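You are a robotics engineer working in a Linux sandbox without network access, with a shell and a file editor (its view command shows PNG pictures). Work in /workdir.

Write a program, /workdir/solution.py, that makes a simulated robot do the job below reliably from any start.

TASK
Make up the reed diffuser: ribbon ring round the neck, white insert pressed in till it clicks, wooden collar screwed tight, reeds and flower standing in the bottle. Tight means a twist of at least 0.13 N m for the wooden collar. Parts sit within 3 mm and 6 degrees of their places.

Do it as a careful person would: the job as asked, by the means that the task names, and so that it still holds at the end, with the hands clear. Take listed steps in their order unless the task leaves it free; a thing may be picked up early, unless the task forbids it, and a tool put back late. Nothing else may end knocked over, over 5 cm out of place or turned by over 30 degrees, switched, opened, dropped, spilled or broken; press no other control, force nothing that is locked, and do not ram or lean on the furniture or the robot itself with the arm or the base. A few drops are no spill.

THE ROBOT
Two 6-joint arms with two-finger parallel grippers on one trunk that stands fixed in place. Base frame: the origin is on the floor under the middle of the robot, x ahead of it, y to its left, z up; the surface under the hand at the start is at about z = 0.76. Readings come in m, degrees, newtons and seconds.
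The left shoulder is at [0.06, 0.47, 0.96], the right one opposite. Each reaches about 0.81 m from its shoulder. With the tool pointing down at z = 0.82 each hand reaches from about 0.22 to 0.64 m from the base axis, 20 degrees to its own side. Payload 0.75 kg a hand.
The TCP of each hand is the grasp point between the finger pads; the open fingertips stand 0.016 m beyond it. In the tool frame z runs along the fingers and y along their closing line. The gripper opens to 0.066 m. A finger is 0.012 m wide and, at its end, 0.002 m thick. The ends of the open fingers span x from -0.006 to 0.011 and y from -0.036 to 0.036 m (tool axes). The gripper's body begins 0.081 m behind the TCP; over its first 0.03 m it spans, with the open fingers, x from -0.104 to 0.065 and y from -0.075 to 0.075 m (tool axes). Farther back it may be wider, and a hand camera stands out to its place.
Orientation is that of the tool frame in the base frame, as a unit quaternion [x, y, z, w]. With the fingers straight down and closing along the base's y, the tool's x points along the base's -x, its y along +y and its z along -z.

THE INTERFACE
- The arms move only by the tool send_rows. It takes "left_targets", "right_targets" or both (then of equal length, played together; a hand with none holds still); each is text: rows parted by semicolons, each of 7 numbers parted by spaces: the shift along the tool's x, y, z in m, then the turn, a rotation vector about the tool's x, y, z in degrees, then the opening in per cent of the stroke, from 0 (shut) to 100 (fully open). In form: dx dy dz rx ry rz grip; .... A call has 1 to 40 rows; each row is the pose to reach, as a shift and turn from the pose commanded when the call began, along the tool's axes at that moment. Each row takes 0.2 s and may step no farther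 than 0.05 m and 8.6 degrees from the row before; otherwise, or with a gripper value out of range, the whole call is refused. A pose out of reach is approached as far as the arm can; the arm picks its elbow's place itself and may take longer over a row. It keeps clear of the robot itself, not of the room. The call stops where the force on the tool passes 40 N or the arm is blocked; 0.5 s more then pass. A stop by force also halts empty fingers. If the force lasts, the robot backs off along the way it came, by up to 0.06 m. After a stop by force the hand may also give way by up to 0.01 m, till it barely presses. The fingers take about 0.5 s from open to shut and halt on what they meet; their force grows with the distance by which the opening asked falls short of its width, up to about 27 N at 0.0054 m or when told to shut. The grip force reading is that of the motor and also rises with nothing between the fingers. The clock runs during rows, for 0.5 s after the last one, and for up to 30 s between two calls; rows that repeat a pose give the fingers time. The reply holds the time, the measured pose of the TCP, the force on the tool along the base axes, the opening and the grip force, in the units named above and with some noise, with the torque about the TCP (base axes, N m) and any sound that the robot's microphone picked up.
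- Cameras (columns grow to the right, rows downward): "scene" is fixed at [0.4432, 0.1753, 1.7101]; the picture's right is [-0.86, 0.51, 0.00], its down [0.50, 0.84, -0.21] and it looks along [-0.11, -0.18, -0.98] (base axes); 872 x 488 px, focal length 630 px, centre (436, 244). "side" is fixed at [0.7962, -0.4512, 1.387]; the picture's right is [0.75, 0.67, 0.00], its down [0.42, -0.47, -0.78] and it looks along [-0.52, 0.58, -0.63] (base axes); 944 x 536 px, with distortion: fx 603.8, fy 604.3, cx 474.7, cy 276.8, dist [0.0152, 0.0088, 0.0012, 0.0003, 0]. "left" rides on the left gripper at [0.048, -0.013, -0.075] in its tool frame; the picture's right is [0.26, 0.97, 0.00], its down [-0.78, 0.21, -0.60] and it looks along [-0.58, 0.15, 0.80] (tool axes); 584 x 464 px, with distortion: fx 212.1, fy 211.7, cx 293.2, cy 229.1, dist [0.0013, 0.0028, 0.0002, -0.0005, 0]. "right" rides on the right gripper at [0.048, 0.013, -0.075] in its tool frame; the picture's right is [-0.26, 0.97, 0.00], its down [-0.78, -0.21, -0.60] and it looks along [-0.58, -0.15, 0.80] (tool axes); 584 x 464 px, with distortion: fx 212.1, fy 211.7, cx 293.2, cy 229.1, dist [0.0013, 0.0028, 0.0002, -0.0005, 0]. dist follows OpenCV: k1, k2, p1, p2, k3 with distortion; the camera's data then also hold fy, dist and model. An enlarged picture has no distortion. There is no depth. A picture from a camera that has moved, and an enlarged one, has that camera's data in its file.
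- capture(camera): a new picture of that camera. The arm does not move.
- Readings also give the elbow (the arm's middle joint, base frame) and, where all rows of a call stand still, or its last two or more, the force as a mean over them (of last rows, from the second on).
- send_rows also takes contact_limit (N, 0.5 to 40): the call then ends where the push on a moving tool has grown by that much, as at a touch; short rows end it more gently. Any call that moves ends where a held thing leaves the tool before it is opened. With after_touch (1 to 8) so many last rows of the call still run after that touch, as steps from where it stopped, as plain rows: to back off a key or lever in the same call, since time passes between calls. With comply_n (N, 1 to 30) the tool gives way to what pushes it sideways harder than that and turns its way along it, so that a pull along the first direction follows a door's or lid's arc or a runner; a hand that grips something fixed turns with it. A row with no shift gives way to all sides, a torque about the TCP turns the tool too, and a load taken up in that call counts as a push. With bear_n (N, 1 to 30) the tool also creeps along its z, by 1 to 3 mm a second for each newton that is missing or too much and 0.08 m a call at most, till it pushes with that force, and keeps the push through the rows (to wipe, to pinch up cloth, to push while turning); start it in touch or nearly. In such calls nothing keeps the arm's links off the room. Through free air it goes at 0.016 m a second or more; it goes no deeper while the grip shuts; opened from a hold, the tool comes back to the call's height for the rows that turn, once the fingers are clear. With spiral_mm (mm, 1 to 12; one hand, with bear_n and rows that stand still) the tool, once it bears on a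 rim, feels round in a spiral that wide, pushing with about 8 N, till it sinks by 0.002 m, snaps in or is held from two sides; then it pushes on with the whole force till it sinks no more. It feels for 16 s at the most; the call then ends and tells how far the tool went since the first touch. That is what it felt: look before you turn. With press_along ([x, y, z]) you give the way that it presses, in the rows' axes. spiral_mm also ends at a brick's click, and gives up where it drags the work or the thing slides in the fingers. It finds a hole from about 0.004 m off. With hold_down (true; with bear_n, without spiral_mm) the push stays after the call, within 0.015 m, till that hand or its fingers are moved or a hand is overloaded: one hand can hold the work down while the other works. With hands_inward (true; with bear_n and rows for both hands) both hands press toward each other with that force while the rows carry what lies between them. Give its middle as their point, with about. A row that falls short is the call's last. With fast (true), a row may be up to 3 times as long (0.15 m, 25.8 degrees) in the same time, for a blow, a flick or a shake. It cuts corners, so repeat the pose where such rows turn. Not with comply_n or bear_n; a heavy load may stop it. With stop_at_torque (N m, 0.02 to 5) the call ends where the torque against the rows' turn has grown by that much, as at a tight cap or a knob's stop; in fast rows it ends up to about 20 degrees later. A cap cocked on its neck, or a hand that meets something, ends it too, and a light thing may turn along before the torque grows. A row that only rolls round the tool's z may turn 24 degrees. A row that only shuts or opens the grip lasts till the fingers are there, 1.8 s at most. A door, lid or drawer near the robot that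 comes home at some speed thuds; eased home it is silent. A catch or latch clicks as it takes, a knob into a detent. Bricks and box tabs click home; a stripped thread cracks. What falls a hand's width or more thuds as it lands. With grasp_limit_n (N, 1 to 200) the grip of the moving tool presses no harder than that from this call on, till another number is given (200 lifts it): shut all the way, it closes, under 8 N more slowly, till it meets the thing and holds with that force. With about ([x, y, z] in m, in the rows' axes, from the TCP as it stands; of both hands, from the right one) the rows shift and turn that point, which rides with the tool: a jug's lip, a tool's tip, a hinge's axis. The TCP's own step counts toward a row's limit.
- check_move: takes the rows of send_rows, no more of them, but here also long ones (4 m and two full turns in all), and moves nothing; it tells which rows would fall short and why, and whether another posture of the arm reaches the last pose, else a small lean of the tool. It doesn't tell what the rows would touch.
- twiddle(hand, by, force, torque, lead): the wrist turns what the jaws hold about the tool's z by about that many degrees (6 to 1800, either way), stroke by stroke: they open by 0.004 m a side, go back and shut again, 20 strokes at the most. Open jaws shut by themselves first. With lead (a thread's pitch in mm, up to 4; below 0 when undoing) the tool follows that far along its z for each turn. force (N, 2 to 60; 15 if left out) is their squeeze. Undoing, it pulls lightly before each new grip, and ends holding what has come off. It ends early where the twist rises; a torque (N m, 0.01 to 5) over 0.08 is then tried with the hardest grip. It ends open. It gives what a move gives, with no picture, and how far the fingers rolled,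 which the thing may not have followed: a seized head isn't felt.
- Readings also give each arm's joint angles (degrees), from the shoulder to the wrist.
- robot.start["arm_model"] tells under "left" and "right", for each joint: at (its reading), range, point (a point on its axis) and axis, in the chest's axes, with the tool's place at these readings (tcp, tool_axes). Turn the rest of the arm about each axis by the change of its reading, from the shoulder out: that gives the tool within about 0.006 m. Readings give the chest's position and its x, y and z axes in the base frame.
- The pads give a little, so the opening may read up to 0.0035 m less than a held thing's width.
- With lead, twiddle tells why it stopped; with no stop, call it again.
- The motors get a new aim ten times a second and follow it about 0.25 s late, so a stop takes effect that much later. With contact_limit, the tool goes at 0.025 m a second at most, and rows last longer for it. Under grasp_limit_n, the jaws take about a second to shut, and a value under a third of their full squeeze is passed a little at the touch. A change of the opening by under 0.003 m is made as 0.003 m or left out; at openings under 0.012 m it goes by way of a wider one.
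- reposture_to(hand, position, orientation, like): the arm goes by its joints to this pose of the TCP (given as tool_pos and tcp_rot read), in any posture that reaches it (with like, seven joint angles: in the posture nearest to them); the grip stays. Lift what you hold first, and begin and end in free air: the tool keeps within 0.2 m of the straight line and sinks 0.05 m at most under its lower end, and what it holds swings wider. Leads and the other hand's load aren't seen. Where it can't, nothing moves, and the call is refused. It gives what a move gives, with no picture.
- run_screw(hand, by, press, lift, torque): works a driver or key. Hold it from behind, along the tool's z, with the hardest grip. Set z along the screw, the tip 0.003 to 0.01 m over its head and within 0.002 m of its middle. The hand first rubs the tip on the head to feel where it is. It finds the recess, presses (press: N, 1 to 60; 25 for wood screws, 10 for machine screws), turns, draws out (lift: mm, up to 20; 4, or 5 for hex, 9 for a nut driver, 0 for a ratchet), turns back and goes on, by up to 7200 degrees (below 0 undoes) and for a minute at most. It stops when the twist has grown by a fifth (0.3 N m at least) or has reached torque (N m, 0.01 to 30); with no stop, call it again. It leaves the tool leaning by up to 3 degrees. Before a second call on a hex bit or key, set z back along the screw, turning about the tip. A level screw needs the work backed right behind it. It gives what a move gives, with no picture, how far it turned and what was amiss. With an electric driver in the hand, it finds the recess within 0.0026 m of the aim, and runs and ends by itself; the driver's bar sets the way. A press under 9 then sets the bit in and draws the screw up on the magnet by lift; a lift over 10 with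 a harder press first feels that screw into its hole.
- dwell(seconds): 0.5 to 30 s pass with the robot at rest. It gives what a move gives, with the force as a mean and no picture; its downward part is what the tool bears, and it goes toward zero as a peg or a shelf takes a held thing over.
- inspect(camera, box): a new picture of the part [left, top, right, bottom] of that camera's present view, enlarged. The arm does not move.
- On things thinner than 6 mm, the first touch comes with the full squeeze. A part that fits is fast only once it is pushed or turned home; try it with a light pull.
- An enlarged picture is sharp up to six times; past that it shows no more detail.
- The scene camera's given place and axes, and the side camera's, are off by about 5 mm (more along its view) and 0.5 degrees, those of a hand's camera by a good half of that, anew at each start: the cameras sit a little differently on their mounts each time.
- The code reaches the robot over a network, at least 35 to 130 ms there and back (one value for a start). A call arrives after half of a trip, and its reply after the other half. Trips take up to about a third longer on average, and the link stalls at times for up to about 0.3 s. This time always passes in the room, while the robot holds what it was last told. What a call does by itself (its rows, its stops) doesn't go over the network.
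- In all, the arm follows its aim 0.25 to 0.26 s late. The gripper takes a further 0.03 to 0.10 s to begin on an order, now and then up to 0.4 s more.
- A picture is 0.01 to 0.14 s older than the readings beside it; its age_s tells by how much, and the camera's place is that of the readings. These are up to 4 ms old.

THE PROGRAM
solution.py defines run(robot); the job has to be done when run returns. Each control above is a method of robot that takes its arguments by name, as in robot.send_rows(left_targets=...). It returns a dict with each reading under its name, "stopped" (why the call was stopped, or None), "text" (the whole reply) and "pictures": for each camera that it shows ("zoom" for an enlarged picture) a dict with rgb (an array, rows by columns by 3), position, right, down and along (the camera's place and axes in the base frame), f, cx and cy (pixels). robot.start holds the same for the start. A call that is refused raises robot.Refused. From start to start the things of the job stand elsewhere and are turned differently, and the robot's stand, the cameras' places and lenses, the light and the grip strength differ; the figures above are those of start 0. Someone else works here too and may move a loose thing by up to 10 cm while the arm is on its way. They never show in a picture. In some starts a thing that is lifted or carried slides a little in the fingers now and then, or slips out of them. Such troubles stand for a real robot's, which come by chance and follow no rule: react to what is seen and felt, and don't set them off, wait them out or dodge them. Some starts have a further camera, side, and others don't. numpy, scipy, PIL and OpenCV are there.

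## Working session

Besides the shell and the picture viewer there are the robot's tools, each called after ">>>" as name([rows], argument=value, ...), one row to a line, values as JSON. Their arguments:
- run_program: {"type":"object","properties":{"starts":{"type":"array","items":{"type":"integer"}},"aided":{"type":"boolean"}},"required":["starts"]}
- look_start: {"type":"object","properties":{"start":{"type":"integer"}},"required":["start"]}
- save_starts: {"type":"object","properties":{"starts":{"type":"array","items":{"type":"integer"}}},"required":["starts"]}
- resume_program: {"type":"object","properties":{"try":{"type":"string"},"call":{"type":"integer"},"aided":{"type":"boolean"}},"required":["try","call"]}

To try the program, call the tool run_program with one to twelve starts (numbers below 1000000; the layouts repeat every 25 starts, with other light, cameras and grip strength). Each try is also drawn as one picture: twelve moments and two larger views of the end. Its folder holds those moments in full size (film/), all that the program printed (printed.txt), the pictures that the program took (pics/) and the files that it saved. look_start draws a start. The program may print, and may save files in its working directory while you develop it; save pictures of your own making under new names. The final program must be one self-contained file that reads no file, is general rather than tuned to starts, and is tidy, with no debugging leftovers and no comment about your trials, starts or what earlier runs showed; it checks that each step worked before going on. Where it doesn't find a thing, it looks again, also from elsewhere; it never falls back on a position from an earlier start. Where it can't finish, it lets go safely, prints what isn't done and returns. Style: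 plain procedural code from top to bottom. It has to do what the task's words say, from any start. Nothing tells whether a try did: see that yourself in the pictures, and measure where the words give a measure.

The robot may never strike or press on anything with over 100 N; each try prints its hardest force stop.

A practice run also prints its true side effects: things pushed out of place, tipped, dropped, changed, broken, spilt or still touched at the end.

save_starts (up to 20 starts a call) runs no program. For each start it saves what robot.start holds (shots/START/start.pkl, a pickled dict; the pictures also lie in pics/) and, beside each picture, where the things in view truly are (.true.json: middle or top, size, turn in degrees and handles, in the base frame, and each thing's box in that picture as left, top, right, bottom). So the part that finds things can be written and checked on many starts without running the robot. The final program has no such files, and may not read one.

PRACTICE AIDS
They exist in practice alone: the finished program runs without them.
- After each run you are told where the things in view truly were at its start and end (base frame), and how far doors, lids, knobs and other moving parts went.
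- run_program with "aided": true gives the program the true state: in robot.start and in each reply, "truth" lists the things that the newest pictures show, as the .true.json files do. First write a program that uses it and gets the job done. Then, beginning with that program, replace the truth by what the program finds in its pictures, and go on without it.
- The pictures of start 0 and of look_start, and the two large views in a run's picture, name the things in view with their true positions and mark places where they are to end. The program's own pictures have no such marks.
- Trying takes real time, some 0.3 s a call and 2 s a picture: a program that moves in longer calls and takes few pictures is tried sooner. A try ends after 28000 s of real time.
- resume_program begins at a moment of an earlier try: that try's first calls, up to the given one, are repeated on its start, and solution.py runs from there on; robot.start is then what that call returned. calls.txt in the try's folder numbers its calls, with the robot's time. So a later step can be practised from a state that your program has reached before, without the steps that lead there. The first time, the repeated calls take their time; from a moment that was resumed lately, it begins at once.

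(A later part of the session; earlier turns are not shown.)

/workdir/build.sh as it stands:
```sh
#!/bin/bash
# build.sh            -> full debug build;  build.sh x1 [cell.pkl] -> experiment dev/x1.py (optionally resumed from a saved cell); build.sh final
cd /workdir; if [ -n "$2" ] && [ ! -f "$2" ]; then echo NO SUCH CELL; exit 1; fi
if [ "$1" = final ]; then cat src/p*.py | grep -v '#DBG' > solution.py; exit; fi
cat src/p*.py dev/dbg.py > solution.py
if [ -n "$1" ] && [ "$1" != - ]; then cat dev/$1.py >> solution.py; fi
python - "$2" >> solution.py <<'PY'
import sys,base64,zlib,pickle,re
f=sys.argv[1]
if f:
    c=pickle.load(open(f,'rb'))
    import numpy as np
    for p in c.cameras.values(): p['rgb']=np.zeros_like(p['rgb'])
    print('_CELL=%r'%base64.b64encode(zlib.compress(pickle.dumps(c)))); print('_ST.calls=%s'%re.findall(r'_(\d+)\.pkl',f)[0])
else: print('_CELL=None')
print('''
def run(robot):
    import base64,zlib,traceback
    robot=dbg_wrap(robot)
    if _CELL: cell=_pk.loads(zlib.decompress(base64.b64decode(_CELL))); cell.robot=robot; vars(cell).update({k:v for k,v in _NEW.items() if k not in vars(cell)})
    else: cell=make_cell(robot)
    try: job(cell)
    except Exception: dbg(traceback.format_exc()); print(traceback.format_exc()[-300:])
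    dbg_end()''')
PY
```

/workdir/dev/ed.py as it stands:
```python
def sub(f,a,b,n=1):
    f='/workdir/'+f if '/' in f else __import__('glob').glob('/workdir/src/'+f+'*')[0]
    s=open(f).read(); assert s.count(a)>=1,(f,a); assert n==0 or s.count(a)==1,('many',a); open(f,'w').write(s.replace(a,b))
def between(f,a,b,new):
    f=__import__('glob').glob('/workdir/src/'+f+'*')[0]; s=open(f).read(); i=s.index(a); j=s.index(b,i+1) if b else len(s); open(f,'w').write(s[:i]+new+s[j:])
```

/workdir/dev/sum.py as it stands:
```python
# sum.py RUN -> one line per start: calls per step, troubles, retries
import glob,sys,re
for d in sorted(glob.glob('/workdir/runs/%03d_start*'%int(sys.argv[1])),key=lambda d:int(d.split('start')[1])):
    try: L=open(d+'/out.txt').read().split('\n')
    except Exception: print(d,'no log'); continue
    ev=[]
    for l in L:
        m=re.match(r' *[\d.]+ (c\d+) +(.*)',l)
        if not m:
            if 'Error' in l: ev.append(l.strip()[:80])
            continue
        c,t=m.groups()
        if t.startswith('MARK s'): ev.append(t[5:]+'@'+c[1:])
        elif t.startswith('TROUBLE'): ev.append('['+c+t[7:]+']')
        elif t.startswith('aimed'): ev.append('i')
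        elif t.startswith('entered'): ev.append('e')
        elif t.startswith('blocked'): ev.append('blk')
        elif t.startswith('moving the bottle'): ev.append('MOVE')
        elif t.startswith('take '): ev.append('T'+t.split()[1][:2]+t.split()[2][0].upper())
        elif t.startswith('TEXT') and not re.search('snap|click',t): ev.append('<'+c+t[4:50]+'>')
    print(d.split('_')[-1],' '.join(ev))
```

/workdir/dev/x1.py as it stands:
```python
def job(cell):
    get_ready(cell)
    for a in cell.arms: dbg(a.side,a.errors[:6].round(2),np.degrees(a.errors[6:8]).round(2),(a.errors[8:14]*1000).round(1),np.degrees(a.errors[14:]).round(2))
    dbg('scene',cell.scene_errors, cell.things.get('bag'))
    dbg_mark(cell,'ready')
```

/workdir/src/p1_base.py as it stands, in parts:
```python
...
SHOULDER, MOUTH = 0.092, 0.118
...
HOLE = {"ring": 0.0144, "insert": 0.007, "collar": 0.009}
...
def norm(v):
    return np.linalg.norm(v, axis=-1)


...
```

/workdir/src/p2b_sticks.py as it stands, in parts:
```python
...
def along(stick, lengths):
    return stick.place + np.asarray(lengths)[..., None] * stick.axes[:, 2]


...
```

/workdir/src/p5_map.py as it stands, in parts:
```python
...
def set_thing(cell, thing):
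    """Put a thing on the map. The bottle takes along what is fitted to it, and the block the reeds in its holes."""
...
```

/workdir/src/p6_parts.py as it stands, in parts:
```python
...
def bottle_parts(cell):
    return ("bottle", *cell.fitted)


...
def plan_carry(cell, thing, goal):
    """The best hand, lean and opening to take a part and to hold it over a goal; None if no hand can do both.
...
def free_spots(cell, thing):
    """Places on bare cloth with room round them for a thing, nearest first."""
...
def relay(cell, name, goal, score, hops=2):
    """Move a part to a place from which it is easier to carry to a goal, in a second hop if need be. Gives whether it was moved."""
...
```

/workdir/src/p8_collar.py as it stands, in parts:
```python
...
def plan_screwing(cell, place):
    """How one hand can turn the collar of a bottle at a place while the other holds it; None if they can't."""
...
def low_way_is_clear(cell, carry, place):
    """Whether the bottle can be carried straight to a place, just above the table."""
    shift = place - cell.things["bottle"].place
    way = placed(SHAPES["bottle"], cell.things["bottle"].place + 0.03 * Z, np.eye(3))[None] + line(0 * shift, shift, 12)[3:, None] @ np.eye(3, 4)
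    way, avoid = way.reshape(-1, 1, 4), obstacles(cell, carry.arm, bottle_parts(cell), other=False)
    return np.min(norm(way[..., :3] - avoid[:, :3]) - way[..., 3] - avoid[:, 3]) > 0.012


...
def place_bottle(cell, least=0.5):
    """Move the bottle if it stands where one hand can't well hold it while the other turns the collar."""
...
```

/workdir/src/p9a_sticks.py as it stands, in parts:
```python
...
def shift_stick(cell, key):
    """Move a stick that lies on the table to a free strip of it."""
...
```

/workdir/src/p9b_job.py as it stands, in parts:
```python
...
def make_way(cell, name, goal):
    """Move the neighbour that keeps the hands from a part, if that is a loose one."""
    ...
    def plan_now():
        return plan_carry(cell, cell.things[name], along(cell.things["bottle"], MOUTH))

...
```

```bash
cd /workdir && python dev/sum.py 078 | cut -c1-1500; grep -E "take |TROUBLE|lift \[|free plug|MARK|back \[" runs/078_start66/out.txt | cut -c1-150; cat v/o1.txt | tail -n +10 | cut -c1-300
```

```text
start66 TinR TinL TinL i s4@261 s5@282 s6@283 TcoL e s7@325 s8@462 T3L [c491 the reed has slipped in the fingers] [c504 the reed has slipped in the fingers] T1L T2L TreL s9@757 TflL s10@833
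 196.3 c133 take insert right [34. 56. 59. 32. 66. 76.] 30 1.71
 220.4 c148    lift [33. 34. 32. 29. 25. 23. 27. 31. 33. 30.]
 243.2 c170 take insert left [ 41.  60.  50.  16.  42. 152.] 30 1.7
 264.5 c188    lift [27. 30. 30. 28. 21.  9.  7. 16. 27. 26.]
 280.0 c200 take insert left [ 35.  19. 124.   2.  36.   5.] 0 1.99
 289.6 c211    lift [42. 50. 56. 59. 60. 59. 57. 51. 46. 56.]
 331.3 c255    back [10.4  0.  -9.3] 2.2 (3, 0.877) (0, 0.819)
 334.8 c261 MARK s4
 354.0 c282 MARK s5
 354.0 c283 MARK s6
 354.0 c283 take collar left [38. 53. 58.  2. 68. 37.] 0 1.98
 371.6 c297    lift [29. 30. 30. 28. 25. 23. 23. 25. 28. 26.]
 392.9 c325 MARK s7
 539.7 c462 MARK s8
 539.7 c462 take 3 left [ 76.  48.  62. -66.  91. -69.] 70 1.87 0.178
 586.4 c491 TROUBLE the reed has slipped in the fingers
 586.4 c492 MARK t1
 612.5 c504 TROUBLE the reed has slipped in the fingers
 612.5 c505 MARK t2
 643.0 c525 take 1 left [ 79.  47.  64. -72.  73. -74.] 70 1.85 0.178
 742.6 c604 take 2 left [ 71.  48.  62. -70.  80. -73.] 70 1.86 0.178
 845.5 c686 take reed left [ 27.  55.  61.  30.  41. 137.] 31 1.49 0.178
 864.7 c696    lift [65. 52. 48. 56. 68. 69. 68. 70. 65. 67.]
 949.0 c757 MARK s9
 949.0 c757 take flower left [ 35.  41.  83.  11.  65. -32.] 12 1.85 0.178
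 964.9 c767    lift [19. 26. 26. 23. 11.  2.  0.  9. 21. 16.]
1051.2 c833 MARK s10
129 95s TboL0:2.0 TboL0:2.0 [no hand can bring the ring to the bottle] TflR:1.4 TriR0:1.1 TinL10:1.9 P0:2.0 (collar>0.32,0.15) TcoL0:2.0 S1.1 T0L:1.9 T1R:1.9 T2R:1.9 (flower>0.25,-0.21) TflR:1.8
130 7s TboL20:1.9 (ring>0.33,-0.07) TriR0:1.8 TinR0:1.8 P0:1.8 (collar>0.27,-0.18) TcoR0:1.8 S1.0 T0R:1.8 T1R:1.8 T2R:1.8 TflR:1.8
131 12s (bottle>0.53,0.05) TboL20:1.9 TriL10:1.9 (insert>0.26,-0.02) TinL10:1.9 P4:1.5 TboL10:2.0 TcoL10:1.9 S1.0 T2R:1.9 T0R:1.9 T1R:1.9 TflR:1.8
132 7s TriR10:1.8 TinL10:1.4 P0:2.0 (collar>0.51,0.09) TcoL0:1.9 S0.8 T0L:1.9 T1L:1.9 T2L:1.9 (flower>0.50,-0.20) TflR:1.8
133 61s (ring>0.30,-0.04) TriR10:0.9 (insert>0.41,-0.06) TinR10:1.9 P0:2.0 TcoL0:1.9 S0.7 T0L:1.9 T1L:1.8 T2R:1.8 TflR:1.8
134 6s TboL10:1.9 TriL10:1.9 (insert>0.38,0.06) TinL10:1.8 P0:1.8 (collar>0.54,-0.07) TcoR20:1.9 S1.0 T0R:1.8 T1R:1.8 T2R:1.8 TflR:1.8
135 24s TboL0:2.0 TriL0:2.0 TinL10:1.9 P0:2.0 TcoL20:1.0 S0.7 (block>0.51,0.05) T0L:1.9 T1L:1.9 T2L:1.9 (flower>0.44,0.27) TflL:1.8
136 19s (bottle>0.33,0.14) TboL0:2.0 (ring>0.34,0.26) TriL0:1.9 TinR30:1.7 TinL40:1.5 TinL10:1.9 P0:2.0 TcoL0:2.0 S0.7 T0L:1.9 T2R:1.9 T1R:1.9 TflL:1.5
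137 6s (ring>0.40,0.12) TriL0:2.0 (insert>0.37,0.07) TinL0:2.0 P0:2.0 TcoL0:2.0 S1.0 T0L:1.9 T1R:1.9 T2R:1.9 TflR:1.8
138 23s TboR20:1.8 TriL40:1.5 TriR0:1.8 (insert>0.30,-0.15) TinR0:1.8 P0:1.8 TcoL30:1.6 TcoR0:1.8 S0.6 T0R:1.8 T1R:1.8 T2R:1.8 (flower>0.51,0.08) TflL:1.7
139 112s TboL40:1.7 TriR0:2.0 TriL0:1.9 [no hand can bring the insert to the bottle] FAILED the insert
140 4s (bottle>0.37,0.06) TriR20:1.3 TinL0:2.0 P0:2.0 (collar>0.32,-0.03) TcoR20:1.6 S0.7 T0L:1.9 T1L:1.9 T2R:1.8 TflR:1.8
141 6s TriR0:1.9 TinR10:1.6 P0:2.0 (collar>0.39,0.20) TcoL10:1.9 S0.6 (bottle>0.37,0.01) T0L:1.9 T1L:1.9 T2L:1.8 TflL:1.8
142 5s TriL0:2.0 (insert>0.44,-0.17) TinR0:1.7 TinL0:1.7 P0:2.0 TcoL0:1.9 S0.9 (block>0.33,0.06) T2R:1.9 T0L:1.9 T1L:1.9 TflL:1.8
143 6s TriR20:1.3 (insert>0.56,0.13) TinL10:2.0 P0:2.0 (collar>0.57,-0.19) TcoR20:1.9 S1.0 T0R:1.8 T1R:1.8 T2R:1.8 TflR:1.8
144 7s (bottle>0.57,0.05) TboL20:1.7 TriL0:2.0 (insert>0.30,-0.01) TinL0:2.0 P0:2.0 TcoR20:1.7 S1.0 T0R:1.9 T2R:1.9 T1R:1.9 TflL:1.8
145 7s TriR20:1.8 TinR0:2.0 TinL0:2.0 (bottle>0.36,0.01) P0:2.0 TcoL0:2.0 S1.0 T0R:1.8 T1R:1.8 T2R:1.8 (flower>0.26,-0.01) TflL:1.8
146 5s (ring>0.50,0.29) TriL0:1.9 TinL10:2.0 P0:2.0 TcoL0:1.6 S0.7 T2R:1.9 T0L:1.9 T1R:1.9 (flower>0.37,0.07) TflL:1.5
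147 10s TriL0:2.0 TriR20:1.8 (insert>0.34,0.11) TinL0:1.8 TinR0:1.8 P0:2.0 TcoL0:1.8 TcoR0:1.8 S1.0 T0L:1.9 T1L:1.9 T2L:1.9 (flower>0.55,-0.16) TflR:1.8
148 8s (ring>0.37,0.12) TriL0:2.0 TinR0:2.0 P0:2.0 (collar>0.37,0.00) TcoL20:1.4 S0.6 T0L:1.9 T1L:1.9 T2R:1.9 TflR:1.7 TflR:1.8
149 71s TboL0:2.0 (bottle>0.32,-0.02) TriR0:1.0 TinL0:2.0 P0:2.0 TboL0:2.0 (collar>0.29,0.27) TcoL0:2.0 S1.0 T0L:1.9 T1L:1.9 T2R:1.8 TflL:1.8
150 7s TboL20:1.9 (ring>0.31,0.04) TriR0:1.8 TinR0:1.8 P0:1.8 (collar>0.28,-0.20) TcoR0:1.8 S1.0 T0R:1.8 T1R:1.8 T2R:1.8 TflR:1.8
151 10s TboL0:1.9 (ring>0.28,0.13) TriL0:1.9 TinL0:1.9 P0:1.9 (collar>0.56,0.17) TcoL20:1.6 TcoL0:1.9 S0.6 T0R:1.9 T1R:1.9 T2R:1.9 TflR:1.8
152 7s TriR0:1.8 (insert>0.45,-0.07) TinR0:1.7 (bottle>0.31,0.08) TboL0:2.0 P0:2.0 TcoL0:2.0 S1.1 T0L:1.9 T1L:1.9 T2L:1.9 TflR:1.8
153 5s TriR10:1.7 TinR10:1.2 (bottle>0.42,0.04) P0:1.9 TcoL0:1.9 S1.0 T0L:1.8 T1R:1.8 T2R:1.8 (flower>0.21,-0.01) TflR:1.6
154 7s TboL10:1.9 TriL10:1.9 TinL10:1.8 (bottle>0.34,0.04) P0:2.0 TcoR0:1.8 S1.0 T0R:1.8 T1R:1.8 T2R:1.8 (flower>0.41,-0.00) TflR:1.8
155 25s TboL0:2.0 (ring>0.41,0.19) TriL10:1.7 (insert>0.55,0.20) TinL0:2.0 P0:2.0 TcoL20:1.0 S0.7 T0L:1.9 T1L:1.9 T2L:1.9 TflL:1.8
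156 16s (bottle>0.33,0.14) TboL0:2.0 TriL0:1.9 (insert>0.54,-0.09) TinR50:0.8 TinL10:1.1 P0:2.0 TcoL0:2.0 S0.7 T0L:1.9 T2R:1.9 T1L:1.9 TflL:1.6
157 7s (bottle>0.30,0.02) (ring>0.53,0.13) TriL10:1.5 TinL10:1.6 P0:2.0 TcoL0:1.9 S1.0 T0L:1.9 T1R:1.9 T2R:1.9 TflR:1.8
158 15s TboR20:1.8 TriL40:1.6 TriR0:1.9 (insert>0.30,-0.10) TinR0:1.9 P0:1.9 (collar>0.42,0.15) TcoL30:1.5 TcoR0:1.9 S0.6 T0R:1.8 T2R:1.8 T1R:1.8 TflL:1.8
159 106s TboL40:1.7 (ring>0.38,-0.31) TriR0:2.0 TriL0:1.9 [no hand can bring the insert to the bottle] FAILED the insert
```

```bash
cd /workdir && cat > v/e.py <<'E'
exec(open('/workdir/dev/ed.py').read())
between('p8','def move_bottle','    if options:','''def ease_of_taking(cell, names):
    """How well a hand gets at the worst placed of some parts, from 0 to 1.5."""
    plans = [plan_carry(cell, cell.things[name], cell.things[name].place) for name in names if name in cell.things]
    return min([plan.score if plan else 0 for plan in plans] + [1.5])


def move_bottle(cell, least, distance=0.0):
    """Carry the bottle by its neck to a place that suits the screwing better than least, and leaves room at the other parts.

    Gives whether there is such a place.
    """
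    bottle, options, easiest = cell.things["bottle"], [], 0
    for place in free_spots(cell, bottle):
        there = norm(place - bottle.place) > distance and plan_screwing(cell, place)
        carry = there and there.score > least and plan_carry(cell, bottle, place)
        if carry and low_way_is_clear(cell, carry, place):
            set_thing(cell, Record(name="bottle", place=place, axes=bottle.axes))
            ease = ease_of_taking(cell, [name for name in HOLE if name not in cell.fitted])
            set_thing(cell, bottle)
            options.append((min(there.score, 0.9) + min(carry.score, 1.5) + ease - 2 * norm(place - bottle.place), len(options), carry, place))
            easiest = max(easiest, ease)
            if len(options) >= (8 if easiest > 1.2 else 30):
                break
''')
between('p9b','def make_way','def fetch','''def make_way(cell, name, goal):
    """Move the loose neighbour that most keeps the hands from a part."""
    things, eases = cell.things, {None: ease_of_taking(cell, [name]) + 0.2}
    for key in [key for key in ("collar", "insert", "flower", "bottle") if key in things and key not in [name] + cell.fitted]:
        cell.things = {other: things[other] for other in things if other not in (bottle_parts(cell) if key == "bottle" else [key])}
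        eases[key] = ease_of_taking(cell, [name]) + 0.5 * bool(plan_carry(cell, things[name], goal))
    cell.things, key = things, max(eases, key=eases.get)
    if key == "flower":
        shift_stick(cell, key)
    elif key == "bottle":
        move_bottle(cell, 0.3, 0.05)
    elif key:
        relay(cell, key, goal, 0)


''')
between('p9b','    place_bottle(cell, 0)\n    plan = plan_now()','    if plan is None:\n        raise RuntimeError(f"no hand can bring','''    place_bottle(cell, 0)
    if ease_of_taking(cell, [name]) < 0.8 or cell.variety > 0.15:
        make_way(cell, name, along(cell.things["bottle"], MOUTH))
    plan = plan_now()
    if plan is None or plan.score < 1.15:
        relay(cell, name, along(cell.things["bottle"], MOUTH), plan.score if plan else 0)
        plan = plan_now()
''')
E
python v/e.py; grep -n "^HOLE" src/*.py; (python dev/plansim.py - 139 129 149 > v/o1.txt 2>&1 &) ; python dev/plansim.py - 159 99 156 133 9 > v/o2.txt 2>&1; sleep 5; cat v/o1.txt v/o2.txt | cut -c1-400
```

```text
src/p1_base.py:28:HOLE = {"ring": 0.0144, "insert": 0.007, "collar": 0.009}
139 16s TboR20:1.7 TriR0:2.0 TriL0:2.0 TinL50:1.4 TinL0:2.0 (bottle>0.48,-0.00) TboL20:1.9 P0:2.0 TcoR20:1.5 slant S1.0 (block>0.45,-0.11) T0R:1.9 T1R:1.9 T2R:1.9 TflR:1.8
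129 24s TboL0:2.0 TflR:1.8 TriL10:1.6 TinL10:1.8 P0:2.0 (collar>0.32,0.15) TcoL0:2.0 S0.9 T0R:1.9 T1R:1.9 T2R:1.9 (flower>0.51,-0.29) TflR:1.8
149 43s TboL0:2.0 (bottle>0.37,0.20) TriL0:0.9 slant TinL0:2.0 P0:2.0 (collar>0.33,0.26) TcoL10:1.7 slant S0.6 T0L:1.9 T1L:1.9 T2L:1.8 TflL:1.8
159 16s TboR20:1.7 (ring>0.38,-0.31) TriR20:1.7 TinL50:1.5 TinL0:2.0 P0:2.0 TcoR10:1.6 slant TcoL0:2.0 S1.0 (bottle>0.40,0.10) T0R:1.9 T1R:1.9 T2R:1.9 TflR:1.8
99 15s TboL40:1.7 TriR0:2.0 TriL0:2.0 (insert>0.48,0.01) TinR20:1.5 TinL0:2.0 P0:2.0 TcoL10:1.8 S1.0 (block>0.36,-0.18) T0R:1.9 T1R:1.9 T2R:1.9 TflR:1.8
156 14s (bottle>0.33,0.14) TboL0:2.0 TriL0:1.9 (insert>0.54,-0.09) TinR50:0.8 TinL10:1.1 P0:2.0 TcoL0:2.0 S0.7 T0L:1.9 T2R:1.9 T1L:1.9 TflL:1.6
133 58s (ring>0.30,-0.04) TriR10:0.9 (insert>0.41,-0.06) TinR10:1.9 P0:2.0 TcoL0:1.9 S0.7 T0L:1.9 T1L:1.8 T2R:1.8 TflR:1.8
9 25s TboL0:2.0 TflR:1.8 TriL20:1.8 (insert>0.45,0.01) TinL10:2.0 P0:2.0 (collar>0.30,0.20) TcoL0:2.0 S0.7 T0R:1.9 T1R:1.9 T2R:1.9 TflR:1.8
```

```bash
cd /workdir && cat > v/e.py <<'E'
exec(open('/workdir/dev/ed.py').read())
between('p9b','    things, eases = cell.things','    cell.things, key = things','''    things, eases = cell.things, {}
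    for key in [None] + [key for key in ("collar", "insert", "flower", "bottle") if key in things and key not in [name] + cell.fitted]:
        cell.things = {other: things[other] for other in things if other not in (bottle_parts(cell) if key == "bottle" else [key])}
        eases[key] = ease_of_taking(cell, [name]) + 0.5 * bool(plan_carry(cell, things[name], goal)) + 0.3 * (key is None)
''')
E
python v/e.py; python dev/plansim.py - 9 139 | cut -c1-300; cp -r src old/src_078; ./build.sh x32
```

```text
9 26s TboL0:2.0 TflR:1.8 TriL20:1.8 (insert>0.45,0.01) TinL10:2.0 P0:2.0 (collar>0.30,0.20) TcoL0:2.0 S0.7 T0R:1.9 T1R:1.9 T2R:1.9 TflR:1.8
139 18s TboR20:1.7 TriR0:2.0 TriL0:2.0 TinL50:1.4 TinL0:2.0 (bottle>0.48,-0.00) TboL20:1.9 P0:2.0 TcoR20:1.5 slant S1.0 (block>0.45,-0.11) T0R:1.9 T1R:1.9 T2R:1.9 TflR:1.8
```

>>> run_program(starts=[52,53,55,56,59,60,61,62,65,69], aided=true)

```text
start 52: the program ran to its end; ended at 1156 s after 934 calls; force stops 0; side effects: none; picture: runs/079_start52/film.png
truly, at the start (base frame, m): diffuser bottle middle [0.442, 0.08, 0.819], turned 37.0 degrees; ribbon ring middle [0.345, 0.209, 0.764], turned -168.0 degrees; reed middle [0.308, 0.047, 0.859], turned -89.0 degrees; reed middle [0.31, -0.028, 0.859], turned -89.0 degrees; reed middle [0.36, 0.049, 0.859], turned -89.0 degrees; wood flower middle [0.446, 0.246, 0.771], turned -168.0 degrees; neck insert middle [0.391, -0.13, 0.766], turned 104.0 degrees; wooden collar middle [0.249, 0.109, 0.772], turned 96.0 degrees; reed block middle [0.335, 0.01, 0.777], turned -89.0 degrees; fern gift bow middle [0.603, 0.291, 0.986], turned -88.0 degrees; fern gift bag front handle middle [0.621, 0.295, 1.003], turned -88.0 degrees; 35 dollar hang tag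 middle [0.392, 0.348, 0.76], turned 175.0 degrees; clear cap middle [0.65, 0.259, 0.934], turned -85.0 degrees; 50 dollar hang tag middle [0.449, 0.343, 0.76], turned 178.0 degrees; fern gift bag back handle middle [0.667, 0.3, 1.009], turned -90.0 degrees; 25 dollar hang tag middle [0.238, 0.387, 0.76], turned 177.0 degrees
truly, at the end (base frame, m): diffuser bottle middle [0.44, 0.083, 0.819], turned 36.0 degrees; ribbon ring middle [0.438, 0.086, 0.856], turned -150.0 degrees; reed middle [0.439, 0.084, 0.866], turned -82.0 degrees; reed middle [0.444, 0.084, 0.866], turned -140.0 degrees; reed middle [0.444, 0.079, 0.866], turned 178.0 degrees; wood flower middle [0.435, 0.079, 0.89], turned 112.0 degrees; neck insert middle [0.44, 0.083, 0.874], turned -116.0 degrees; wooden collar middle [0.44, 0.083, 0.875], turned -122.0 degrees; fern gift bow middle [0.603, 0.291, 0.986], turned -88.0 degrees; 25 dollar hang tag middle [0.238, 0.387, 0.76], turned 177.0 degrees; fern gift bag front handle middle [0.621, 0.295, 1.003], turned -88.0 degrees; 35 dollar hang tag middle [0.392, 0.348, 0.76], turned 175.0 degrees; fern gift bag back handle middle [0.667, 0.3, 1.009], turned -90.0 degrees; 50 dollar hang tag middle [0.449, 0.343, 0.76], turned 178.0 degrees; bottle cap middle [0.644, 0.334, 0.914], turned -83.0 degrees; tape backing middle [0.524, -0.336, 0.76], its own corners [[0.56, -0.316, 0.76], [0.486, -0.32, 0.76], [0.488, -0.356, 0.76], [0.563, -0.352, 0.76]], 100% lying open
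Trouble: the insert isn't where it was.
Trouble: the insert isn't where it was.
Trouble: the insert isn't where it was.
Trouble: the insert isn't where it was.
Trouble: the insert isn't where it was.
Trouble: the insert isn't where it was.
Trouble: the insert isn't where it was.
end 1156.1 934

start 53: the program ran to its end; ended at 1036 s after 814 calls; force stops 0; side effects: none; picture: runs/079_start53/film.png
truly, at the start (base frame, m): diffuser bottle middle [0.407, 0.048, 0.819], turned 131.0 degrees; ribbon ring middle [0.565, -0.2, 0.764], turned -129.0 degrees; reed middle [0.439, -0.098, 0.859], turned -90.0 degrees; reed middle [0.439, -0.173, 0.859], turned -90.0 degrees; reed middle [0.491, -0.098, 0.859], turned -90.0 degrees; wood flower middle [0.391, -0.219, 0.768], turned 70.0 degrees; neck insert middle [0.518, 0.173, 0.766], turned -140.0 degrees; wooden collar middle [0.58, -0.107, 0.772], turned 11.0 degrees; reed block middle [0.465, -0.135, 0.777], turned -90.0 degrees; 25 dollar hang tag middle [0.388, 0.237, 0.76], turned 177.0 degrees; 35 dollar hang tag middle [0.445, 0.237, 0.76], turned 180.0 degrees; 50 dollar hang tag middle [0.503, 0.237, 0.76], turned -177.0 degrees; fern gift bow middle [0.753, 0.141, 0.986], turned -88.0 degrees
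truly, at the end (base frame, m): diffuser bottle middle [0.405, 0.047, 0.819], turned 132.0 degrees; ribbon ring middle [0.402, 0.046, 0.856], turned -45.0 degrees; reed middle [0.406, 0.052, 0.867], turned -99.0 degrees; reed middle [0.409, 0.048, 0.866], turned 65.0 degrees; reed middle [0.4, 0.047, 0.867], turned 171.0 degrees; wood flower middle [0.406, 0.049, 0.889], turned -172.0 degrees; neck insert middle [0.405, 0.047, 0.874], turned -156.0 degrees; wooden collar middle [0.405, 0.047, 0.875], turned 47.0 degrees; 25 dollar hang tag middle [0.388, 0.237, 0.76], turned 177.0 degrees
Trouble: the insert doesn't go into the bore.
end 1035.8 814

start 55: the program ran to its end; ended at 929 s after 745 calls; force stops 0; side effects: none; picture: runs/079_start55/film.png
truly, at the start (base frame, m): diffuser bottle middle [0.392, 0.064, 0.819], turned -24.0 degrees; ribbon ring middle [0.448, -0.183, 0.764], turned -112.0 degrees; reed middle [0.3, -0.128, 0.859], turned -81.0 degrees; reed middle [0.311, -0.202, 0.859], turned -81.0 degrees; reed middle [0.351, -0.12, 0.859], turned -81.0 degrees; wood flower middle [0.269, 0.028, 0.768], turned 151.0 degrees; neck insert middle [0.461, -0.086, 0.766], turned 145.0 degrees; wooden collar middle [0.438, 0.139, 0.772], turned -162.0 degrees; reed block middle [0.331, -0.161, 0.777], turned -81.0 degrees; 35 dollar hang tag middle [0.345, 0.237, 0.76], turned 180.0 degrees; 25 dollar hang tag middle [0.288, 0.237, 0.76], turned 177.0 degrees; 50 dollar hang tag middle [0.402, 0.237, 0.76], turned -177.0 degrees; fern gift bow middle [0.653, 0.141, 0.986], turned -88.0 degrees; fern gift bag front handle middle [0.671, 0.145, 1.003], turned -88.0 degrees; packed bath pouf middle [0.646, 0.167, 0.815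], turned -86.0 degrees; fern gift bag back handle middle [0.717, 0.15, 1.009], turned -90.0 degrees
truly, at the end (base frame, m): diffuser bottle middle [0.392, 0.067, 0.819], turned -31.0 degrees; ribbon ring middle [0.391, 0.065, 0.856], turned -43.0 degrees; reed middle [0.393, 0.063, 0.866], turned -71.0 degrees; reed middle [0.396, 0.067, 0.866], turned 126.0 degrees; reed middle [0.392, 0.07, 0.867], turned 165.0 degrees; wood flower middle [0.393, 0.064, 0.889], turned 76.0 degrees; neck insert middle [0.392, 0.067, 0.874], turned 45.0 degrees; wooden collar middle [0.392, 0.067, 0.875], turned -130.0 degrees; tape backing middle [0.574, -0.486, 0.76], its own corners [[0.61, -0.466, 0.76], [0.536, -0.47, 0.76], [0.538, -0.506, 0.76], [0.613, -0.502, 0.76]], 100% lying open; 35 dollar hang tag middle [0.345, 0.237, 0.76], turned 180.0 degrees; 25 dollar hang tag middle [0.288, 0.237, 0.76], turned 177.0 degrees; 50 dollar hang tag middle [0.402, 0.237, 0.76], turned -177.0 degrees
end 929.1 745

start 56: the program ran to its end; ended at 1127 s after 899 calls; force stops 0; side effects: none; picture: runs/079_start56/film.png
truly, at the start (base frame, m): diffuser bottle middle [0.383, 0.117, 0.819], turned -62.0 degrees; ribbon ring middle [0.44, 0.237, 0.764], turned -108.0 degrees; reed middle [0.432, -0.006, 0.859], turned -118.0 degrees; reed middle [0.397, -0.072, 0.859], turned -118.0 degrees; reed middle [0.478, -0.03, 0.859], turned -118.0 degrees; wood flower middle [0.448, 0.022, 0.772], turned 77.0 degrees; neck insert middle [0.291, -0.083, 0.766], turned -175.0 degrees; wooden collar middle [0.348, 0.192, 0.772], turned 165.0 degrees; reed block middle [0.437, -0.051, 0.777], turned -118.0 degrees; 35 dollar hang tag middle [0.345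, 0.337, 0.76], turned 180.0 degrees; 25 dollar hang tag middle [0.288, 0.337, 0.76], turned 177.0 degrees; fern gift bow middle [0.653, 0.241, 0.986], turned -88.0 degrees; 50 dollar hang tag middle [0.402, 0.337, 0.76], turned -177.0 degrees; fern gift bag front handle middle [0.671, 0.245, 1.003], turned -88.0 degrees; clear cap middle [0.7, 0.209, 0.934], turned -85.0 degrees; fern gift bag back handle middle [0.717, 0.25, 1.009], turned -90.0 degrees
truly, at the end (base frame, m): diffuser bottle middle [0.386, 0.121, 0.819], turned -61.0 degrees; ribbon ring middle [0.383, 0.122, 0.856], turned -127.0 degrees; reed middle [0.391, 0.12, 0.867], turned -167.0 degrees; reed middle [0.386, 0.125, 0.866], turned -124.0 degrees; reed middle [0.382, 0.118, 0.866], turned -137.0 degrees; wood flower middle [0.388, 0.122, 0.889], turned -22.0 degrees; neck insert middle [0.386, 0.121, 0.874], turned -152.0 degrees; wooden collar middle [0.386, 0.121, 0.875], turned -90.0 degrees; 35 dollar hang tag middle [0.345, 0.337, 0.76], turned 180.0 degrees; 25 dollar hang tag middle [0.288, 0.337, 0.76], turned 177.0 degrees; 50 dollar hang tag middle [0.402, 0.337, 0.76], turned -177.0 degrees; fern gift bow middle [0.653, 0.241, 0.986], turned -88.0 degrees; fern gift bag front handle middle [0.671, 0.245, 1.003], turned -88.0 degrees; tape backing middle [0.574, -0.386, 0.76], its own corners [[0.61, -0.366, 0.76], [0.536, -0.37, 0.76], [0.538, -0.406, 0.76], [0.613, -0.402, 0.76]], 100% lying open
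Trouble: the collar isn't where it was.
Trouble: the hand missed the flower.
end 1127.4 899

start 59: the program ran to its end; ended at 853 s after 449 calls; force stops 0; side effects: none; picture: runs/079_start59/film.png
truly, at the start (base frame, m): diffuser bottle middle [0.315, 0.109, 0.819], turned -98.0 degrees; ribbon ring middle [0.247, 0.03, 0.764], turned -141.0 degrees; reed middle [0.335, -0.082, 0.859], turned -71.0 degrees; reed middle [0.36, -0.153, 0.859], turned -71.0 degrees; reed middle [0.385, -0.065, 0.859], turned -71.0 degrees; wood flower middle [0.243, -0.12, 0.772], turned -168.0 degrees; neck insert middle [0.377, 0.06, 0.766], turned -33.0 degrees; wooden collar middle [0.264, 0.185, 0.772], turned -175.0 degrees; fern gift bow middle [0.603, 0.191, 0.986], turned -88.0 degrees; reed block middle [0.372, -0.109, 0.777], turned -71.0 degrees; 50 dollar hang tag middle [0.353, 0.287, 0.76], turned -177.0 degrees; 35 dollar hang tag middle [0.295, 0.287, 0.76], turned 180.0 degrees; fern gift bag front handle middle [0.621, 0.195, 1.003], turned -88.0 degrees; 25 dollar hang tag middle [0.238, 0.287, 0.76], turned 177.0 degrees; clear cap middle [0.65, 0.159, 0.934], turned -86.0 degrees; fern gift bag back handle middle [0.667, 0.2, 1.009], turned -90.0 degrees
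truly, at the end (base frame, m): diffuser bottle middle [0.439, 0.138, 0.819], turned -84.0 degrees; ribbon ring middle [0.249, 0.019, 0.779], turned -89.0 degrees; reed middle [0.335, -0.082, 0.859], turned -71.0 degrees; reed middle [0.36, -0.153, 0.859], turned -71.0 degrees; reed middle [0.385, -0.065, 0.859], turned -71.0 degrees; wood flower middle [0.242, -0.123, 0.772], turned -168.0 degrees; neck insert middle [0.377, 0.06, 0.766], turned -33.0 degrees; wooden collar middle [0.264, 0.185, 0.772], turned -175.0 degrees; tape backing middle [0.524, -0.436, 0.76], its own corners [[0.56, -0.416, 0.76], [0.486, -0.42, 0.76], [0.488, -0.456, 0.76], [0.563, -0.452, 0.76]], 100% lying open; 50 dollar hang tag middle [0.353, 0.287, 0.76], turned -177.0 degrees; 35 dollar hang tag middle [0.295, 0.287, 0.76], turned 180.0 degrees; 25 dollar hang tag middle [0.238, 0.287, 0.76], turned 177.0 degrees; fern gift bow middle [0.603, 0.191, 0.986], turned -88.0 degrees; fern gift bag front handle middle [0.621, 0.195, 1.003], turned -88.0 degrees
Trouble: the hand missed the ring.
Trouble: the ring isn't to be seen.
Trouble: the ring isn't to be seen.
Trouble: the ring isn't to be seen.
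Trouble: the ring isn't to be seen.
Trouble: the ring isn't to be seen.
Trouble: the ring isn't to be seen.
Trouble: the ring isn't to be seen.
Trouble: the ring isn't to be seen.
Trouble: the ring isn't to be seen.
FAILED the ring
end 853.4 449

start 60: the program ran to its end; ended at 1058 s after 924 calls; force stops 0; side effects: none; picture: runs/079_start60/film.png
truly, at the start (base frame, m): diffuser bottle middle [0.481, -0.008, 0.819], turned -59.0 degrees; ribbon ring middle [0.343, -0.028, 0.764], turned 79.0 degrees; reed middle [0.415, -0.133, 0.859], turned -91.0 degrees; reed middle [0.415, -0.208, 0.859], turned -91.0 degrees; reed middle [0.467, -0.133, 0.859], turned -91.0 degrees; wood flower middle [0.579, -0.283, 0.772], turned 151.0 degrees; neck insert middle [0.282, -0.038, 0.766], turned -138.0 degrees; wooden collar middle [0.287, -0.136, 0.772], turned -133.0 degrees; 35 dollar hang tag middle [0.345, 0.137, 0.76], turned 180.0 degrees; 50 dollar hang tag middle [0.402, 0.137, 0.76], turned -177.0 degrees; 25 dollar hang tag middle [0.288, 0.137, 0.76], turned 177.0 degrees; fern gift bow middle [0.653, 0.041, 0.986], turned -88.0 degrees; fern gift bag front handle middle [0.671, 0.045, 1.003], turned -88.0 degrees; reed block middle [0.441, -0.17, 0.777], turned -91.0 degrees; fern gift bag back handle middle [0.717, 0.05, 1.009], turned -90.0 degrees; bottle cap middle [0.694, 0.084, 0.914], turned -83.0 degrees
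truly, at the end (base frame, m): diffuser bottle middle [0.443, -0.041, 0.819], turned -107.0 degrees; ribbon ring middle [0.441, -0.044, 0.856], turned -34.0 degrees; reed middle [0.446, -0.036, 0.867], turned -37.0 degrees; reed middle [0.439, -0.039, 0.866], turned -179.0 degrees; reed middle [0.448, -0.043, 0.866], turned -1.0 degrees; wood flower middle [0.443, -0.041, 0.89], turned 94.0 degrees; neck insert middle [0.443, -0.041, 0.874], turned -149.0 degrees; wooden collar middle [0.443, -0.041, 0.875], turned 114.0 degrees; tape backing middle [0.574, -0.586, 0.76], its own corners [[0.61, -0.566, 0.76], [0.536, -0.57, 0.76], [0.538, -0.606, 0.76], [0.613, -0.602, 0.76]], 100% lying open
end 1058.2 924

start 61: the program ran to its end; ended at 979 s after 750 calls; force stops 0; side effects: none; picture: runs/079_start61/film.png
truly, at the start (base frame, m): diffuser bottle middle [0.439, 0.058, 0.819], turned -175.0 degrees; ribbon ring middle [0.349, 0.101, 0.764], turned -93.0 degrees; reed middle [0.354, -0.026, 0.859], turned -76.0 degrees; reed middle [0.372, -0.098, 0.859], turned -76.0 degrees; reed middle [0.404, -0.013, 0.859], turned -76.0 degrees; wood flower middle [0.426, -0.216, 0.772], turned 118.0 degrees; neck insert middle [0.289, 0.054, 0.766], turned -56.0 degrees; wooden collar middle [0.467, 0.155, 0.772], turned -180.0 degrees; reed block middle [0.388, -0.056, 0.777], turned -76.0 degrees; 25 dollar hang tag middle [0.288, 0.237, 0.76], turned 177.0 degrees; 35 dollar hang tag middle [0.345, 0.237, 0.76], turned 180.0 degrees; 50 dollar hang tag middle [0.403, 0.237, 0.76], turned -177.0 degrees; fern gift bow middle [0.653, 0.141, 0.986], turned -88.0 degrees; fern gift bag front handle middle [0.671, 0.145, 1.003],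 turned -88.0 degrees; fern gift bag back handle middle [0.717, 0.15, 1.009], turned -90.0 degrees; packed bath pouf middle [0.646, 0.167, 0.815], turned -86.0 degrees
truly, at the end (base frame, m): diffuser bottle middle [0.38, 0.161, 0.819], turned -149.0 degrees; ribbon ring middle [0.379, 0.164, 0.856], turned -154.0 degrees; reed middle [0.379, 0.165, 0.866], turned 57.0 degrees; reed middle [0.385, 0.163, 0.866], turned -112.0 degrees; reed middle [0.383, 0.158, 0.867], turned -58.0 degrees; wood flower middle [0.382, 0.162, 0.888], turned 96.0 degrees; neck insert middle [0.38, 0.161, 0.874], turned -1.0 degrees; wooden collar middle [0.38, 0.161, 0.875], turned -86.0 degrees; tape backing middle [0.574, -0.486, 0.76], its own corners [[0.61, -0.466, 0.76], [0.536, -0.47, 0.76], [0.538, -0.506, 0.76], [0.613, -0.502, 0.76]], 100% lying open; 35 dollar hang tag middle [0.345, 0.237, 0.76], turned 180.0 degrees; 25 dollar hang tag middle [0.288, 0.237, 0.76], turned 177.0 degrees; 50 dollar hang tag middle [0.403, 0.237, 0.76], turned -177.0 degrees
Trouble: the ring doesn't sit right on the bottle.
end 978.8 750

start 62: the program ran to its end; ended at 934 s after 741 calls; force stops 0; side effects: none; picture: runs/079_start62/film.png
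truly, at the start (base frame, m): diffuser bottle middle [0.358, 0.033, 0.819], turned -54.0 degrees; ribbon ring middle [0.425, -0.094, 0.764], turned -51.0 degrees; reed middle [0.284, -0.046, 0.859], turned -87.0 degrees; reed middle [0.289, -0.121, 0.859], turned -87.0 degrees; reed middle [0.336, -0.043, 0.859], turned -87.0 degrees; wood flower middle [0.335, -0.2, 0.771], turned -87.0 degrees; neck insert middle [0.432, 0.021, 0.766], turned -172.0 degrees; wooden collar middle [0.417, 0.13, 0.772], turned -68.0 degrees; reed block middle [0.312, -0.082, 0.777], turned -87.0 degrees; fern gift bow middle [0.603, 0.191, 0.986], turned -88.0 degrees; 25 dollar hang tag middle [0.238, 0.287, 0.76], turned 177.0 degrees; 35 dollar hang tag middle [0.295, 0.287, 0.76], turned 180.0 degrees; fern gift bag front handle middle [0.621, 0.195, 1.003], turned -88.0 degrees; 50 dollar hang tag middle [0.352, 0.287, 0.76], turned -177.0 degrees; fern gift bag back handle middle [0.667, 0.2, 1.009], turned -90.0 degrees; clear cap middle [0.65, 0.159, 0.934], turned -85.0 degrees
truly, at the end (base frame, m): diffuser bottle middle [0.355, 0.029, 0.819], turned -53.0 degrees; ribbon ring middle [0.357, 0.025, 0.856], turned 35.0 degrees; reed middle [0.357, 0.031, 0.866], turned -82.0 degrees; reed middle [0.356, 0.024, 0.867], turned 13.0 degrees; reed middle [0.353, 0.032, 0.866], turned -167.0 degrees; wood flower middle [0.349, 0.031, 0.888], turned 59.0 degrees; neck insert middle [0.355, 0.029, 0.874], turned -71.0 degrees; wooden collar middle [0.355, 0.029, 0.875], turned -75.0 degrees; 50 dollar hang tag middle [0.352, 0.287, 0.76], turned -177.0 degrees; 35 dollar hang tag middle [0.295, 0.287, 0.76], turned 180.0 degrees; tape backing middle [0.524, -0.436, 0.76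], its own corners [[0.56, -0.416, 0.76], [0.486, -0.42, 0.76], [0.488, -0.456, 0.76], [0.563, -0.452, 0.76]], 100% lying open; 25 dollar hang tag middle [0.238, 0.287, 0.76], turned 177.0 degrees; fern gift bow middle [0.603, 0.191, 0.986], turned -88.0 degrees; fern gift bag front handle middle [0.621, 0.195, 1.003], turned -88.0 degrees
Trouble: the collar isn't where it was.
end 934.1 741

start 65: the program ran to its end; ended at 1067 s after 864 calls; force stops 0; side effects: none; picture: runs/079_start65/film.png
truly, at the start (base frame, m): diffuser bottle middle [0.371, 0.121, 0.819], turned 86.0 degrees; ribbon ring middle [0.371, 0.237, 0.764], turned -16.0 degrees; reed middle [0.433, 0.121, 0.859], turned -86.0 degrees; reed middle [0.437, 0.046, 0.859], turned -86.0 degrees; reed middle [0.485, 0.124, 0.859], turned -86.0 degrees; wood flower middle [0.464, 0.299, 0.771], turned -165.0 degrees; neck insert middle [0.576, 0.146, 0.766], turned 162.0 degrees; wooden collar middle [0.566, 0.067, 0.772], turned 44.0 degrees; 25 dollar hang tag middle [0.388, 0.437, 0.76], turned 177.0 degrees; 35 dollar hang tag middle [0.445, 0.437, 0.76], turned 180.0 degrees; 50 dollar hang tag middle [0.502, 0.437, 0.76], turned -177.0 degrees; fern gift bow middle [0.753, 0.341, 0.986], turned -88.0 degrees; reed block middle [0.461, 0.085, 0.777], turned -86.0 degrees; fern gift bag front handle middle [0.771, 0.345, 1.003], turned -88.0 degrees; fern gift bag back handle middle [0.817, 0.35, 1.009], turned -90.0 degrees; packed bath pouf middle [0.746, 0.367, 0.815], turned -86.0 degrees
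truly, at the end (base frame, m): diffuser bottle middle [0.384, -0.012, 0.819], turned 42.0 degrees; ribbon ring middle [0.385, -0.01, 0.856], turned 156.0 degrees; reed middle [0.385, -0.011, 0.865], turned 166.0 degrees; reed middle [0.381, -0.016, 0.866], turned -70.0 degrees; reed middle [0.387, -0.016, 0.867], turned 54.0 degrees; wood flower middle [0.384, -0.007, 0.888], turned 64.0 degrees; neck insert middle [0.384, -0.012, 0.874], turned 125.0 degrees; wooden collar middle [0.384, -0.012, 0.875], turned 64.0 degrees; 25 dollar hang tag middle [0.388, 0.437, 0.76], turned 177.0 degrees; 35 dollar hang tag middle [0.445, 0.437, 0.76], turned -180.0 degrees; 50 dollar hang tag middle [0.502, 0.437, 0.76], turned -177.0 degrees
Trouble: the bottle isn't where it was.
end 1066.7 864

start 69: the program ran to its end; ended at 1067 s after 848 calls; force stops 0; side effects: none; picture: runs/079_start69/film.png
truly, at the start (base frame, m): diffuser bottle middle [0.519, -0.043, 0.819], turned -174.0 degrees; ribbon ring middle [0.336, -0.283, 0.764], turned 133.0 degrees; reed middle [0.402, -0.115, 0.859], turned -97.0 degrees; reed middle [0.393, -0.19, 0.859], turned -97.0 degrees; reed middle [0.453, -0.122, 0.859], turned -97.0 degrees; wood flower middle [0.506, -0.267, 0.771], turned 163.0 degrees; neck insert middle [0.527, 0.034, 0.766], turned -66.0 degrees; wooden collar middle [0.42, -0.003, 0.772], turned -127.0 degrees; reed block middle [0.423, -0.156, 0.777], turned -97.0 degrees; 25 dollar hang tag middle [0.338, 0.187, 0.76], turned 177.0 degrees; 35 dollar hang tag middle [0.395, 0.187, 0.76], turned 180.0 degrees; 50 dollar hang tag middle [0.452, 0.187, 0.76], turned -177.0 degrees; fern gift bow middle [0.703, 0.091, 0.986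], turned -88.0 degrees; tape roll middle [0.711, -0.43, 0.769], turned -90.0 degrees; tape backing middle [0.624, -0.536, 0.76], its own corners [[0.66, -0.516, 0.76], [0.586, -0.52, 0.76], [0.588, -0.556, 0.76], [0.663, -0.552, 0.76]], 100% lying open
truly, at the end (base frame, m): diffuser bottle middle [0.423, 0.095, 0.819], turned -99.0 degrees; ribbon ring middle [0.422, 0.098, 0.856], turned -153.0 degrees; reed middle [0.418, 0.094, 0.866], turned -8.0 degrees; reed middle [0.422, 0.099, 0.867], turned 149.0 degrees; reed middle [0.426, 0.096, 0.866], turned 172.0 degrees; wood flower middle [0.428, 0.092, 0.889], turned -149.0 degrees; neck insert middle [0.423, 0.095, 0.874], turned -11.0 degrees; wooden collar middle [0.423, 0.095, 0.875], turned -21.0 degrees
Trouble: the left hand was stopped in row 13 (left hand): the held thing left the tool; the commanded pose is now the measured one.
end 1066.7 848
```

```bash
cd /workdir && python dev/sum.py 079 | cut -c1-700; grep -E "take ring" -A32 runs/079_start59/out.txt | cut -c1-170 | head -50; grep -E "TROUBLE the insert isn" -B4 -A0 runs/079_start52/out.txt | cut -c1-150 | head -24
```

```text
start52 s1@52 s2@52 TriL e e s3@103 TinR [c109 the insert isn't where it was] TinR TinL [c169 the insert isn't where it was] TinL [c187 the insert isn't where it was] TinL [c205 the insert isn't where it was] TinL [c224 the insert isn't where it was] TinL [c244 the insert isn't where it was] TinL [c262 the insert isn't where it was] TinL i i s4@379 s5@401 s6@401 TcoL e s7@450 s8@606 T1R T2R T3R s9@848 TflL s10@930
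start53 s1@50 s2@50 TriR e s3@90 TinL i [c171 the insert doesn't go into the bore] TinL i s4@253 s5@274 s6@274 TcoR e s7@319 s8@465 T1R T2R T3R s9@706 TflR blk s10@810
start55 s1@50 s2@50 TriR e e s3@97 TinR TinL i s4@200 s5@219 s6@219 TcoL e s7@270 s8@417 T1R T2R T3R s9@661 TflL s10@741
start56 s1@50 s2@50 TriL e s3@98 TinL i s4@164 s5@184 s6@184 TcoL [c188 the collar isn't where it was] TcoL e s7@246 s8@403 T1R T3L T2R s9@651 TflL [c661 the hand missed the flower] TflL TflL blk blk s10@895
start59 s1@50 MOVE TboL s2@82 TriL [c100 the hand missed the ring] [c137 the ring isn't to be seen] [c173 the ring isn't to be seen] [c212 the ring isn't to be seen] [c255 the ring isn't to be seen] [c291 the ring isn't to be seen] [c329 the ring isn't to be seen] [c366 the ring isn't to be seen] [c404 the ring isn't to be seen] [c444 the ring isn't to be seen]
start60 s1@50 MOVE TboR s2@88 TriR e e s3@134 TinR i i i i i s4@346 s5@372 s6@372 TcoR e s7@421 s8@595 T1R T2R T3R s9@840 TflR s10@920
start61 s1@50 MOVE TboL s2@75 TriL e [c117 the ring doesn't sit right on the bottle] s3@146 TinL i s4@203 s5@229 s6@229 TcoL e e s7@275 s8@422 T1R T3R T2L s9@668 TflR s10@746
start62 s1@51 s2@51 TriR e s3@102 TinL i s4@183 s5@209 s6@209 TcoL [c213 the collar isn't where it was] TcoL e s7@264 s8@410 T1R T2R T3R s9@663 TflR s10@737
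start65 s1@50 MOVE TboL s2@83 TriL e s3@126 TinL i i i i s4@300 s5@323 s6@323 TcoL e s7@371 [c375 the bottle isn't where it was] s8@532 T1L T2L T3L s9@778 TflL s10@860
start69 s1@50 MOVE TboL s2@85 TriR TriL <c128 left heard: thud | stopped in row 13 (left ha> [c128 the left hand was stopped in row 13 (left hand): the held thing left the tool; the commanded pose is now the measured one] TriR TriL e s3@216 TinL TinL i s4@306 s5@327 s6@327 TcoL e s7@374 s8@530 T1R T2R T3R s9@767 TflR s10@844
 159.6 c84 take ring left [ 66.  39.  87.   2.  54. -25.] 0 0.98
 184.9 c85    travel left 0 2 [ 66.  32.  87.   2.  54. -25.] [0.221 0.02 ]
 188.9 c87    seen ring [0.2 1.3] 0.91
 188.9 c87    line_up [ 1.7 -4.7 -0. ] [-0.4 -0.3 -0. ]
 190.8 c88    line_up [-3.   5.6 -0. ] [0.6 0.5 0.2]
 192.5 c89    line_up [-0.1 -0.2 -0. ] [ 0.1 -0.1 -0.2]
 195.3 c93    seen ring [-0.   0.2] 0.91
 195.3 c93    line_up [ 0.9 -1.9 -0. ] [-0.1 -0.3 -0.2]
 196.8 c94    line_up [-0.2  1.1 -0. ] [ 0.4  0.1 -0.2]
 201.1 c99    at grasp [-2.9651 -0.5276 -2.4418] 0.5
 204.8 c100    opening 0.0085
 204.8 c100 TROUBLE the hand missed the ring
 204.8 c101    TRUE ring [0.252  0.019  0.7755] yaw -90.0 tilt 90
 204.8 c101    TRUE insert [0.377  0.06   0.7595] yaw -33.0 tilt 0
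 204.8 c101    TRUE collar [0.264 0.185 0.76 ] yaw -175.0 tilt 0
 204.8 c101    TRUE bottle [0.439 0.138 0.76 ] yaw -84.0 tilt 0
 204.8 c101    TRUE flower [0.242, -0.123, 0.772] yaw -168.0 tilt 85
 204.8 c101    TRUE reeds [([0.335, -0.082, 0.859], 1), ([0.36, -0.153, 0.859], 1), ([0.385, -0.065, 0.859], 1)]
 204.8 c101 MARK t1
 209.6 c104    travel left 0 2 [-10. -28. 108.   6.  81. -10.] [0.083 0.221]
 213.4 c107    survey bottle [0.4413 0.1386 0.76  ] 
 213.4 c109    survey ring None None
 213.4 c110    survey insert [0.3784 0.0605 0.76  ] 
 213.4 c111    survey collar [0.2659 0.1856 0.76  ] 
 213.4 c112    survey block [ 0.3737 -0.1081  0.76  ] [1, 2, 3]
 213.4 c113    survey flower [ 0.2686 -0.2363  0.762 ] 
 213.4 c113    travel left 0 2 [ 97. -40. 142. -68.  95. -70.] [0.221 0.187]
 226.2 c115    survey ring None None
 226.2 c115    travel left 0 2 [  2. -37. 124.  15.  70. -44.] [0.187 0.213]
 231.2 c119    survey ring None None
 231.2 c119    travel left 0 2 [76. 44. 27. -4. 96. 77.] [0.213 0.133]
 236.0 c122    survey ring None None
 236.0 c122    travel left 0 2 [-10. -28. 108.   6.  81. -10.] [0.133 0.221]
 164.5 c103    travel left 0 2 [ -9. -29. 108.   7.  83. -11.] [0.038 0.222]
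 168.8 c105 take insert right [46. 46. 74. -3. 73.  5.] 10 1.72
 170.2 c106    travel right 0 2 [46. 39. 74. -3. 73.  5.] [0.221 0.048]
 173.6 c109    seen insert [-36.7  47.2] 1.0
 173.6 c109 TROUBLE the insert isn't where it was
--
 243.5 c162    travel left 5 3 [  70.   53.   46.    4.   78. -112.] [0.222 0.03 ]
 250.2 c164    seen insert [ 1.  -0.3] 0.79
 250.2 c164    line_up [ 3.6  0.1 -0. ] [-0.1 -0.   0.2]
 251.6 c165    line_up [-1.5 -1.7 -0. ] [-0.3  1.1  0.4]
 253.3 c169 TROUBLE the insert isn't where it was
--
 264.1 c180 take insert left [  70.   59.   45.    4.   78. -112.] 0 1.89
 271.7 c181    travel left 5 3 [  70.   53.   45.    4.   78. -112.] [0.222 0.03 ]
 278.4 c183    seen insert [0.2 0. ] 0.76
 278.4 c183    line_up [-2.7 -0.1 -0. ] [ 0.2 -0.1  0.1]
 280.7 c187 TROUBLE the insert isn't where it was
--
 291.9 c198 take insert left [  70.   59.   45.    4.   78. -112.] 0 1.89
 299.2 c199    travel left 11 4 [  70.   53.   45.    4.   78. -112.] [0.222 0.03 ]
 307.5 c201    seen insert [-0.2  0.2] 0.8
 307.5 c201    line_up [-1.9 -0.3 -0. ] [ 0.1  0.  -0.1]
 309.6 c205 TROUBLE the insert isn't where it was
--
```

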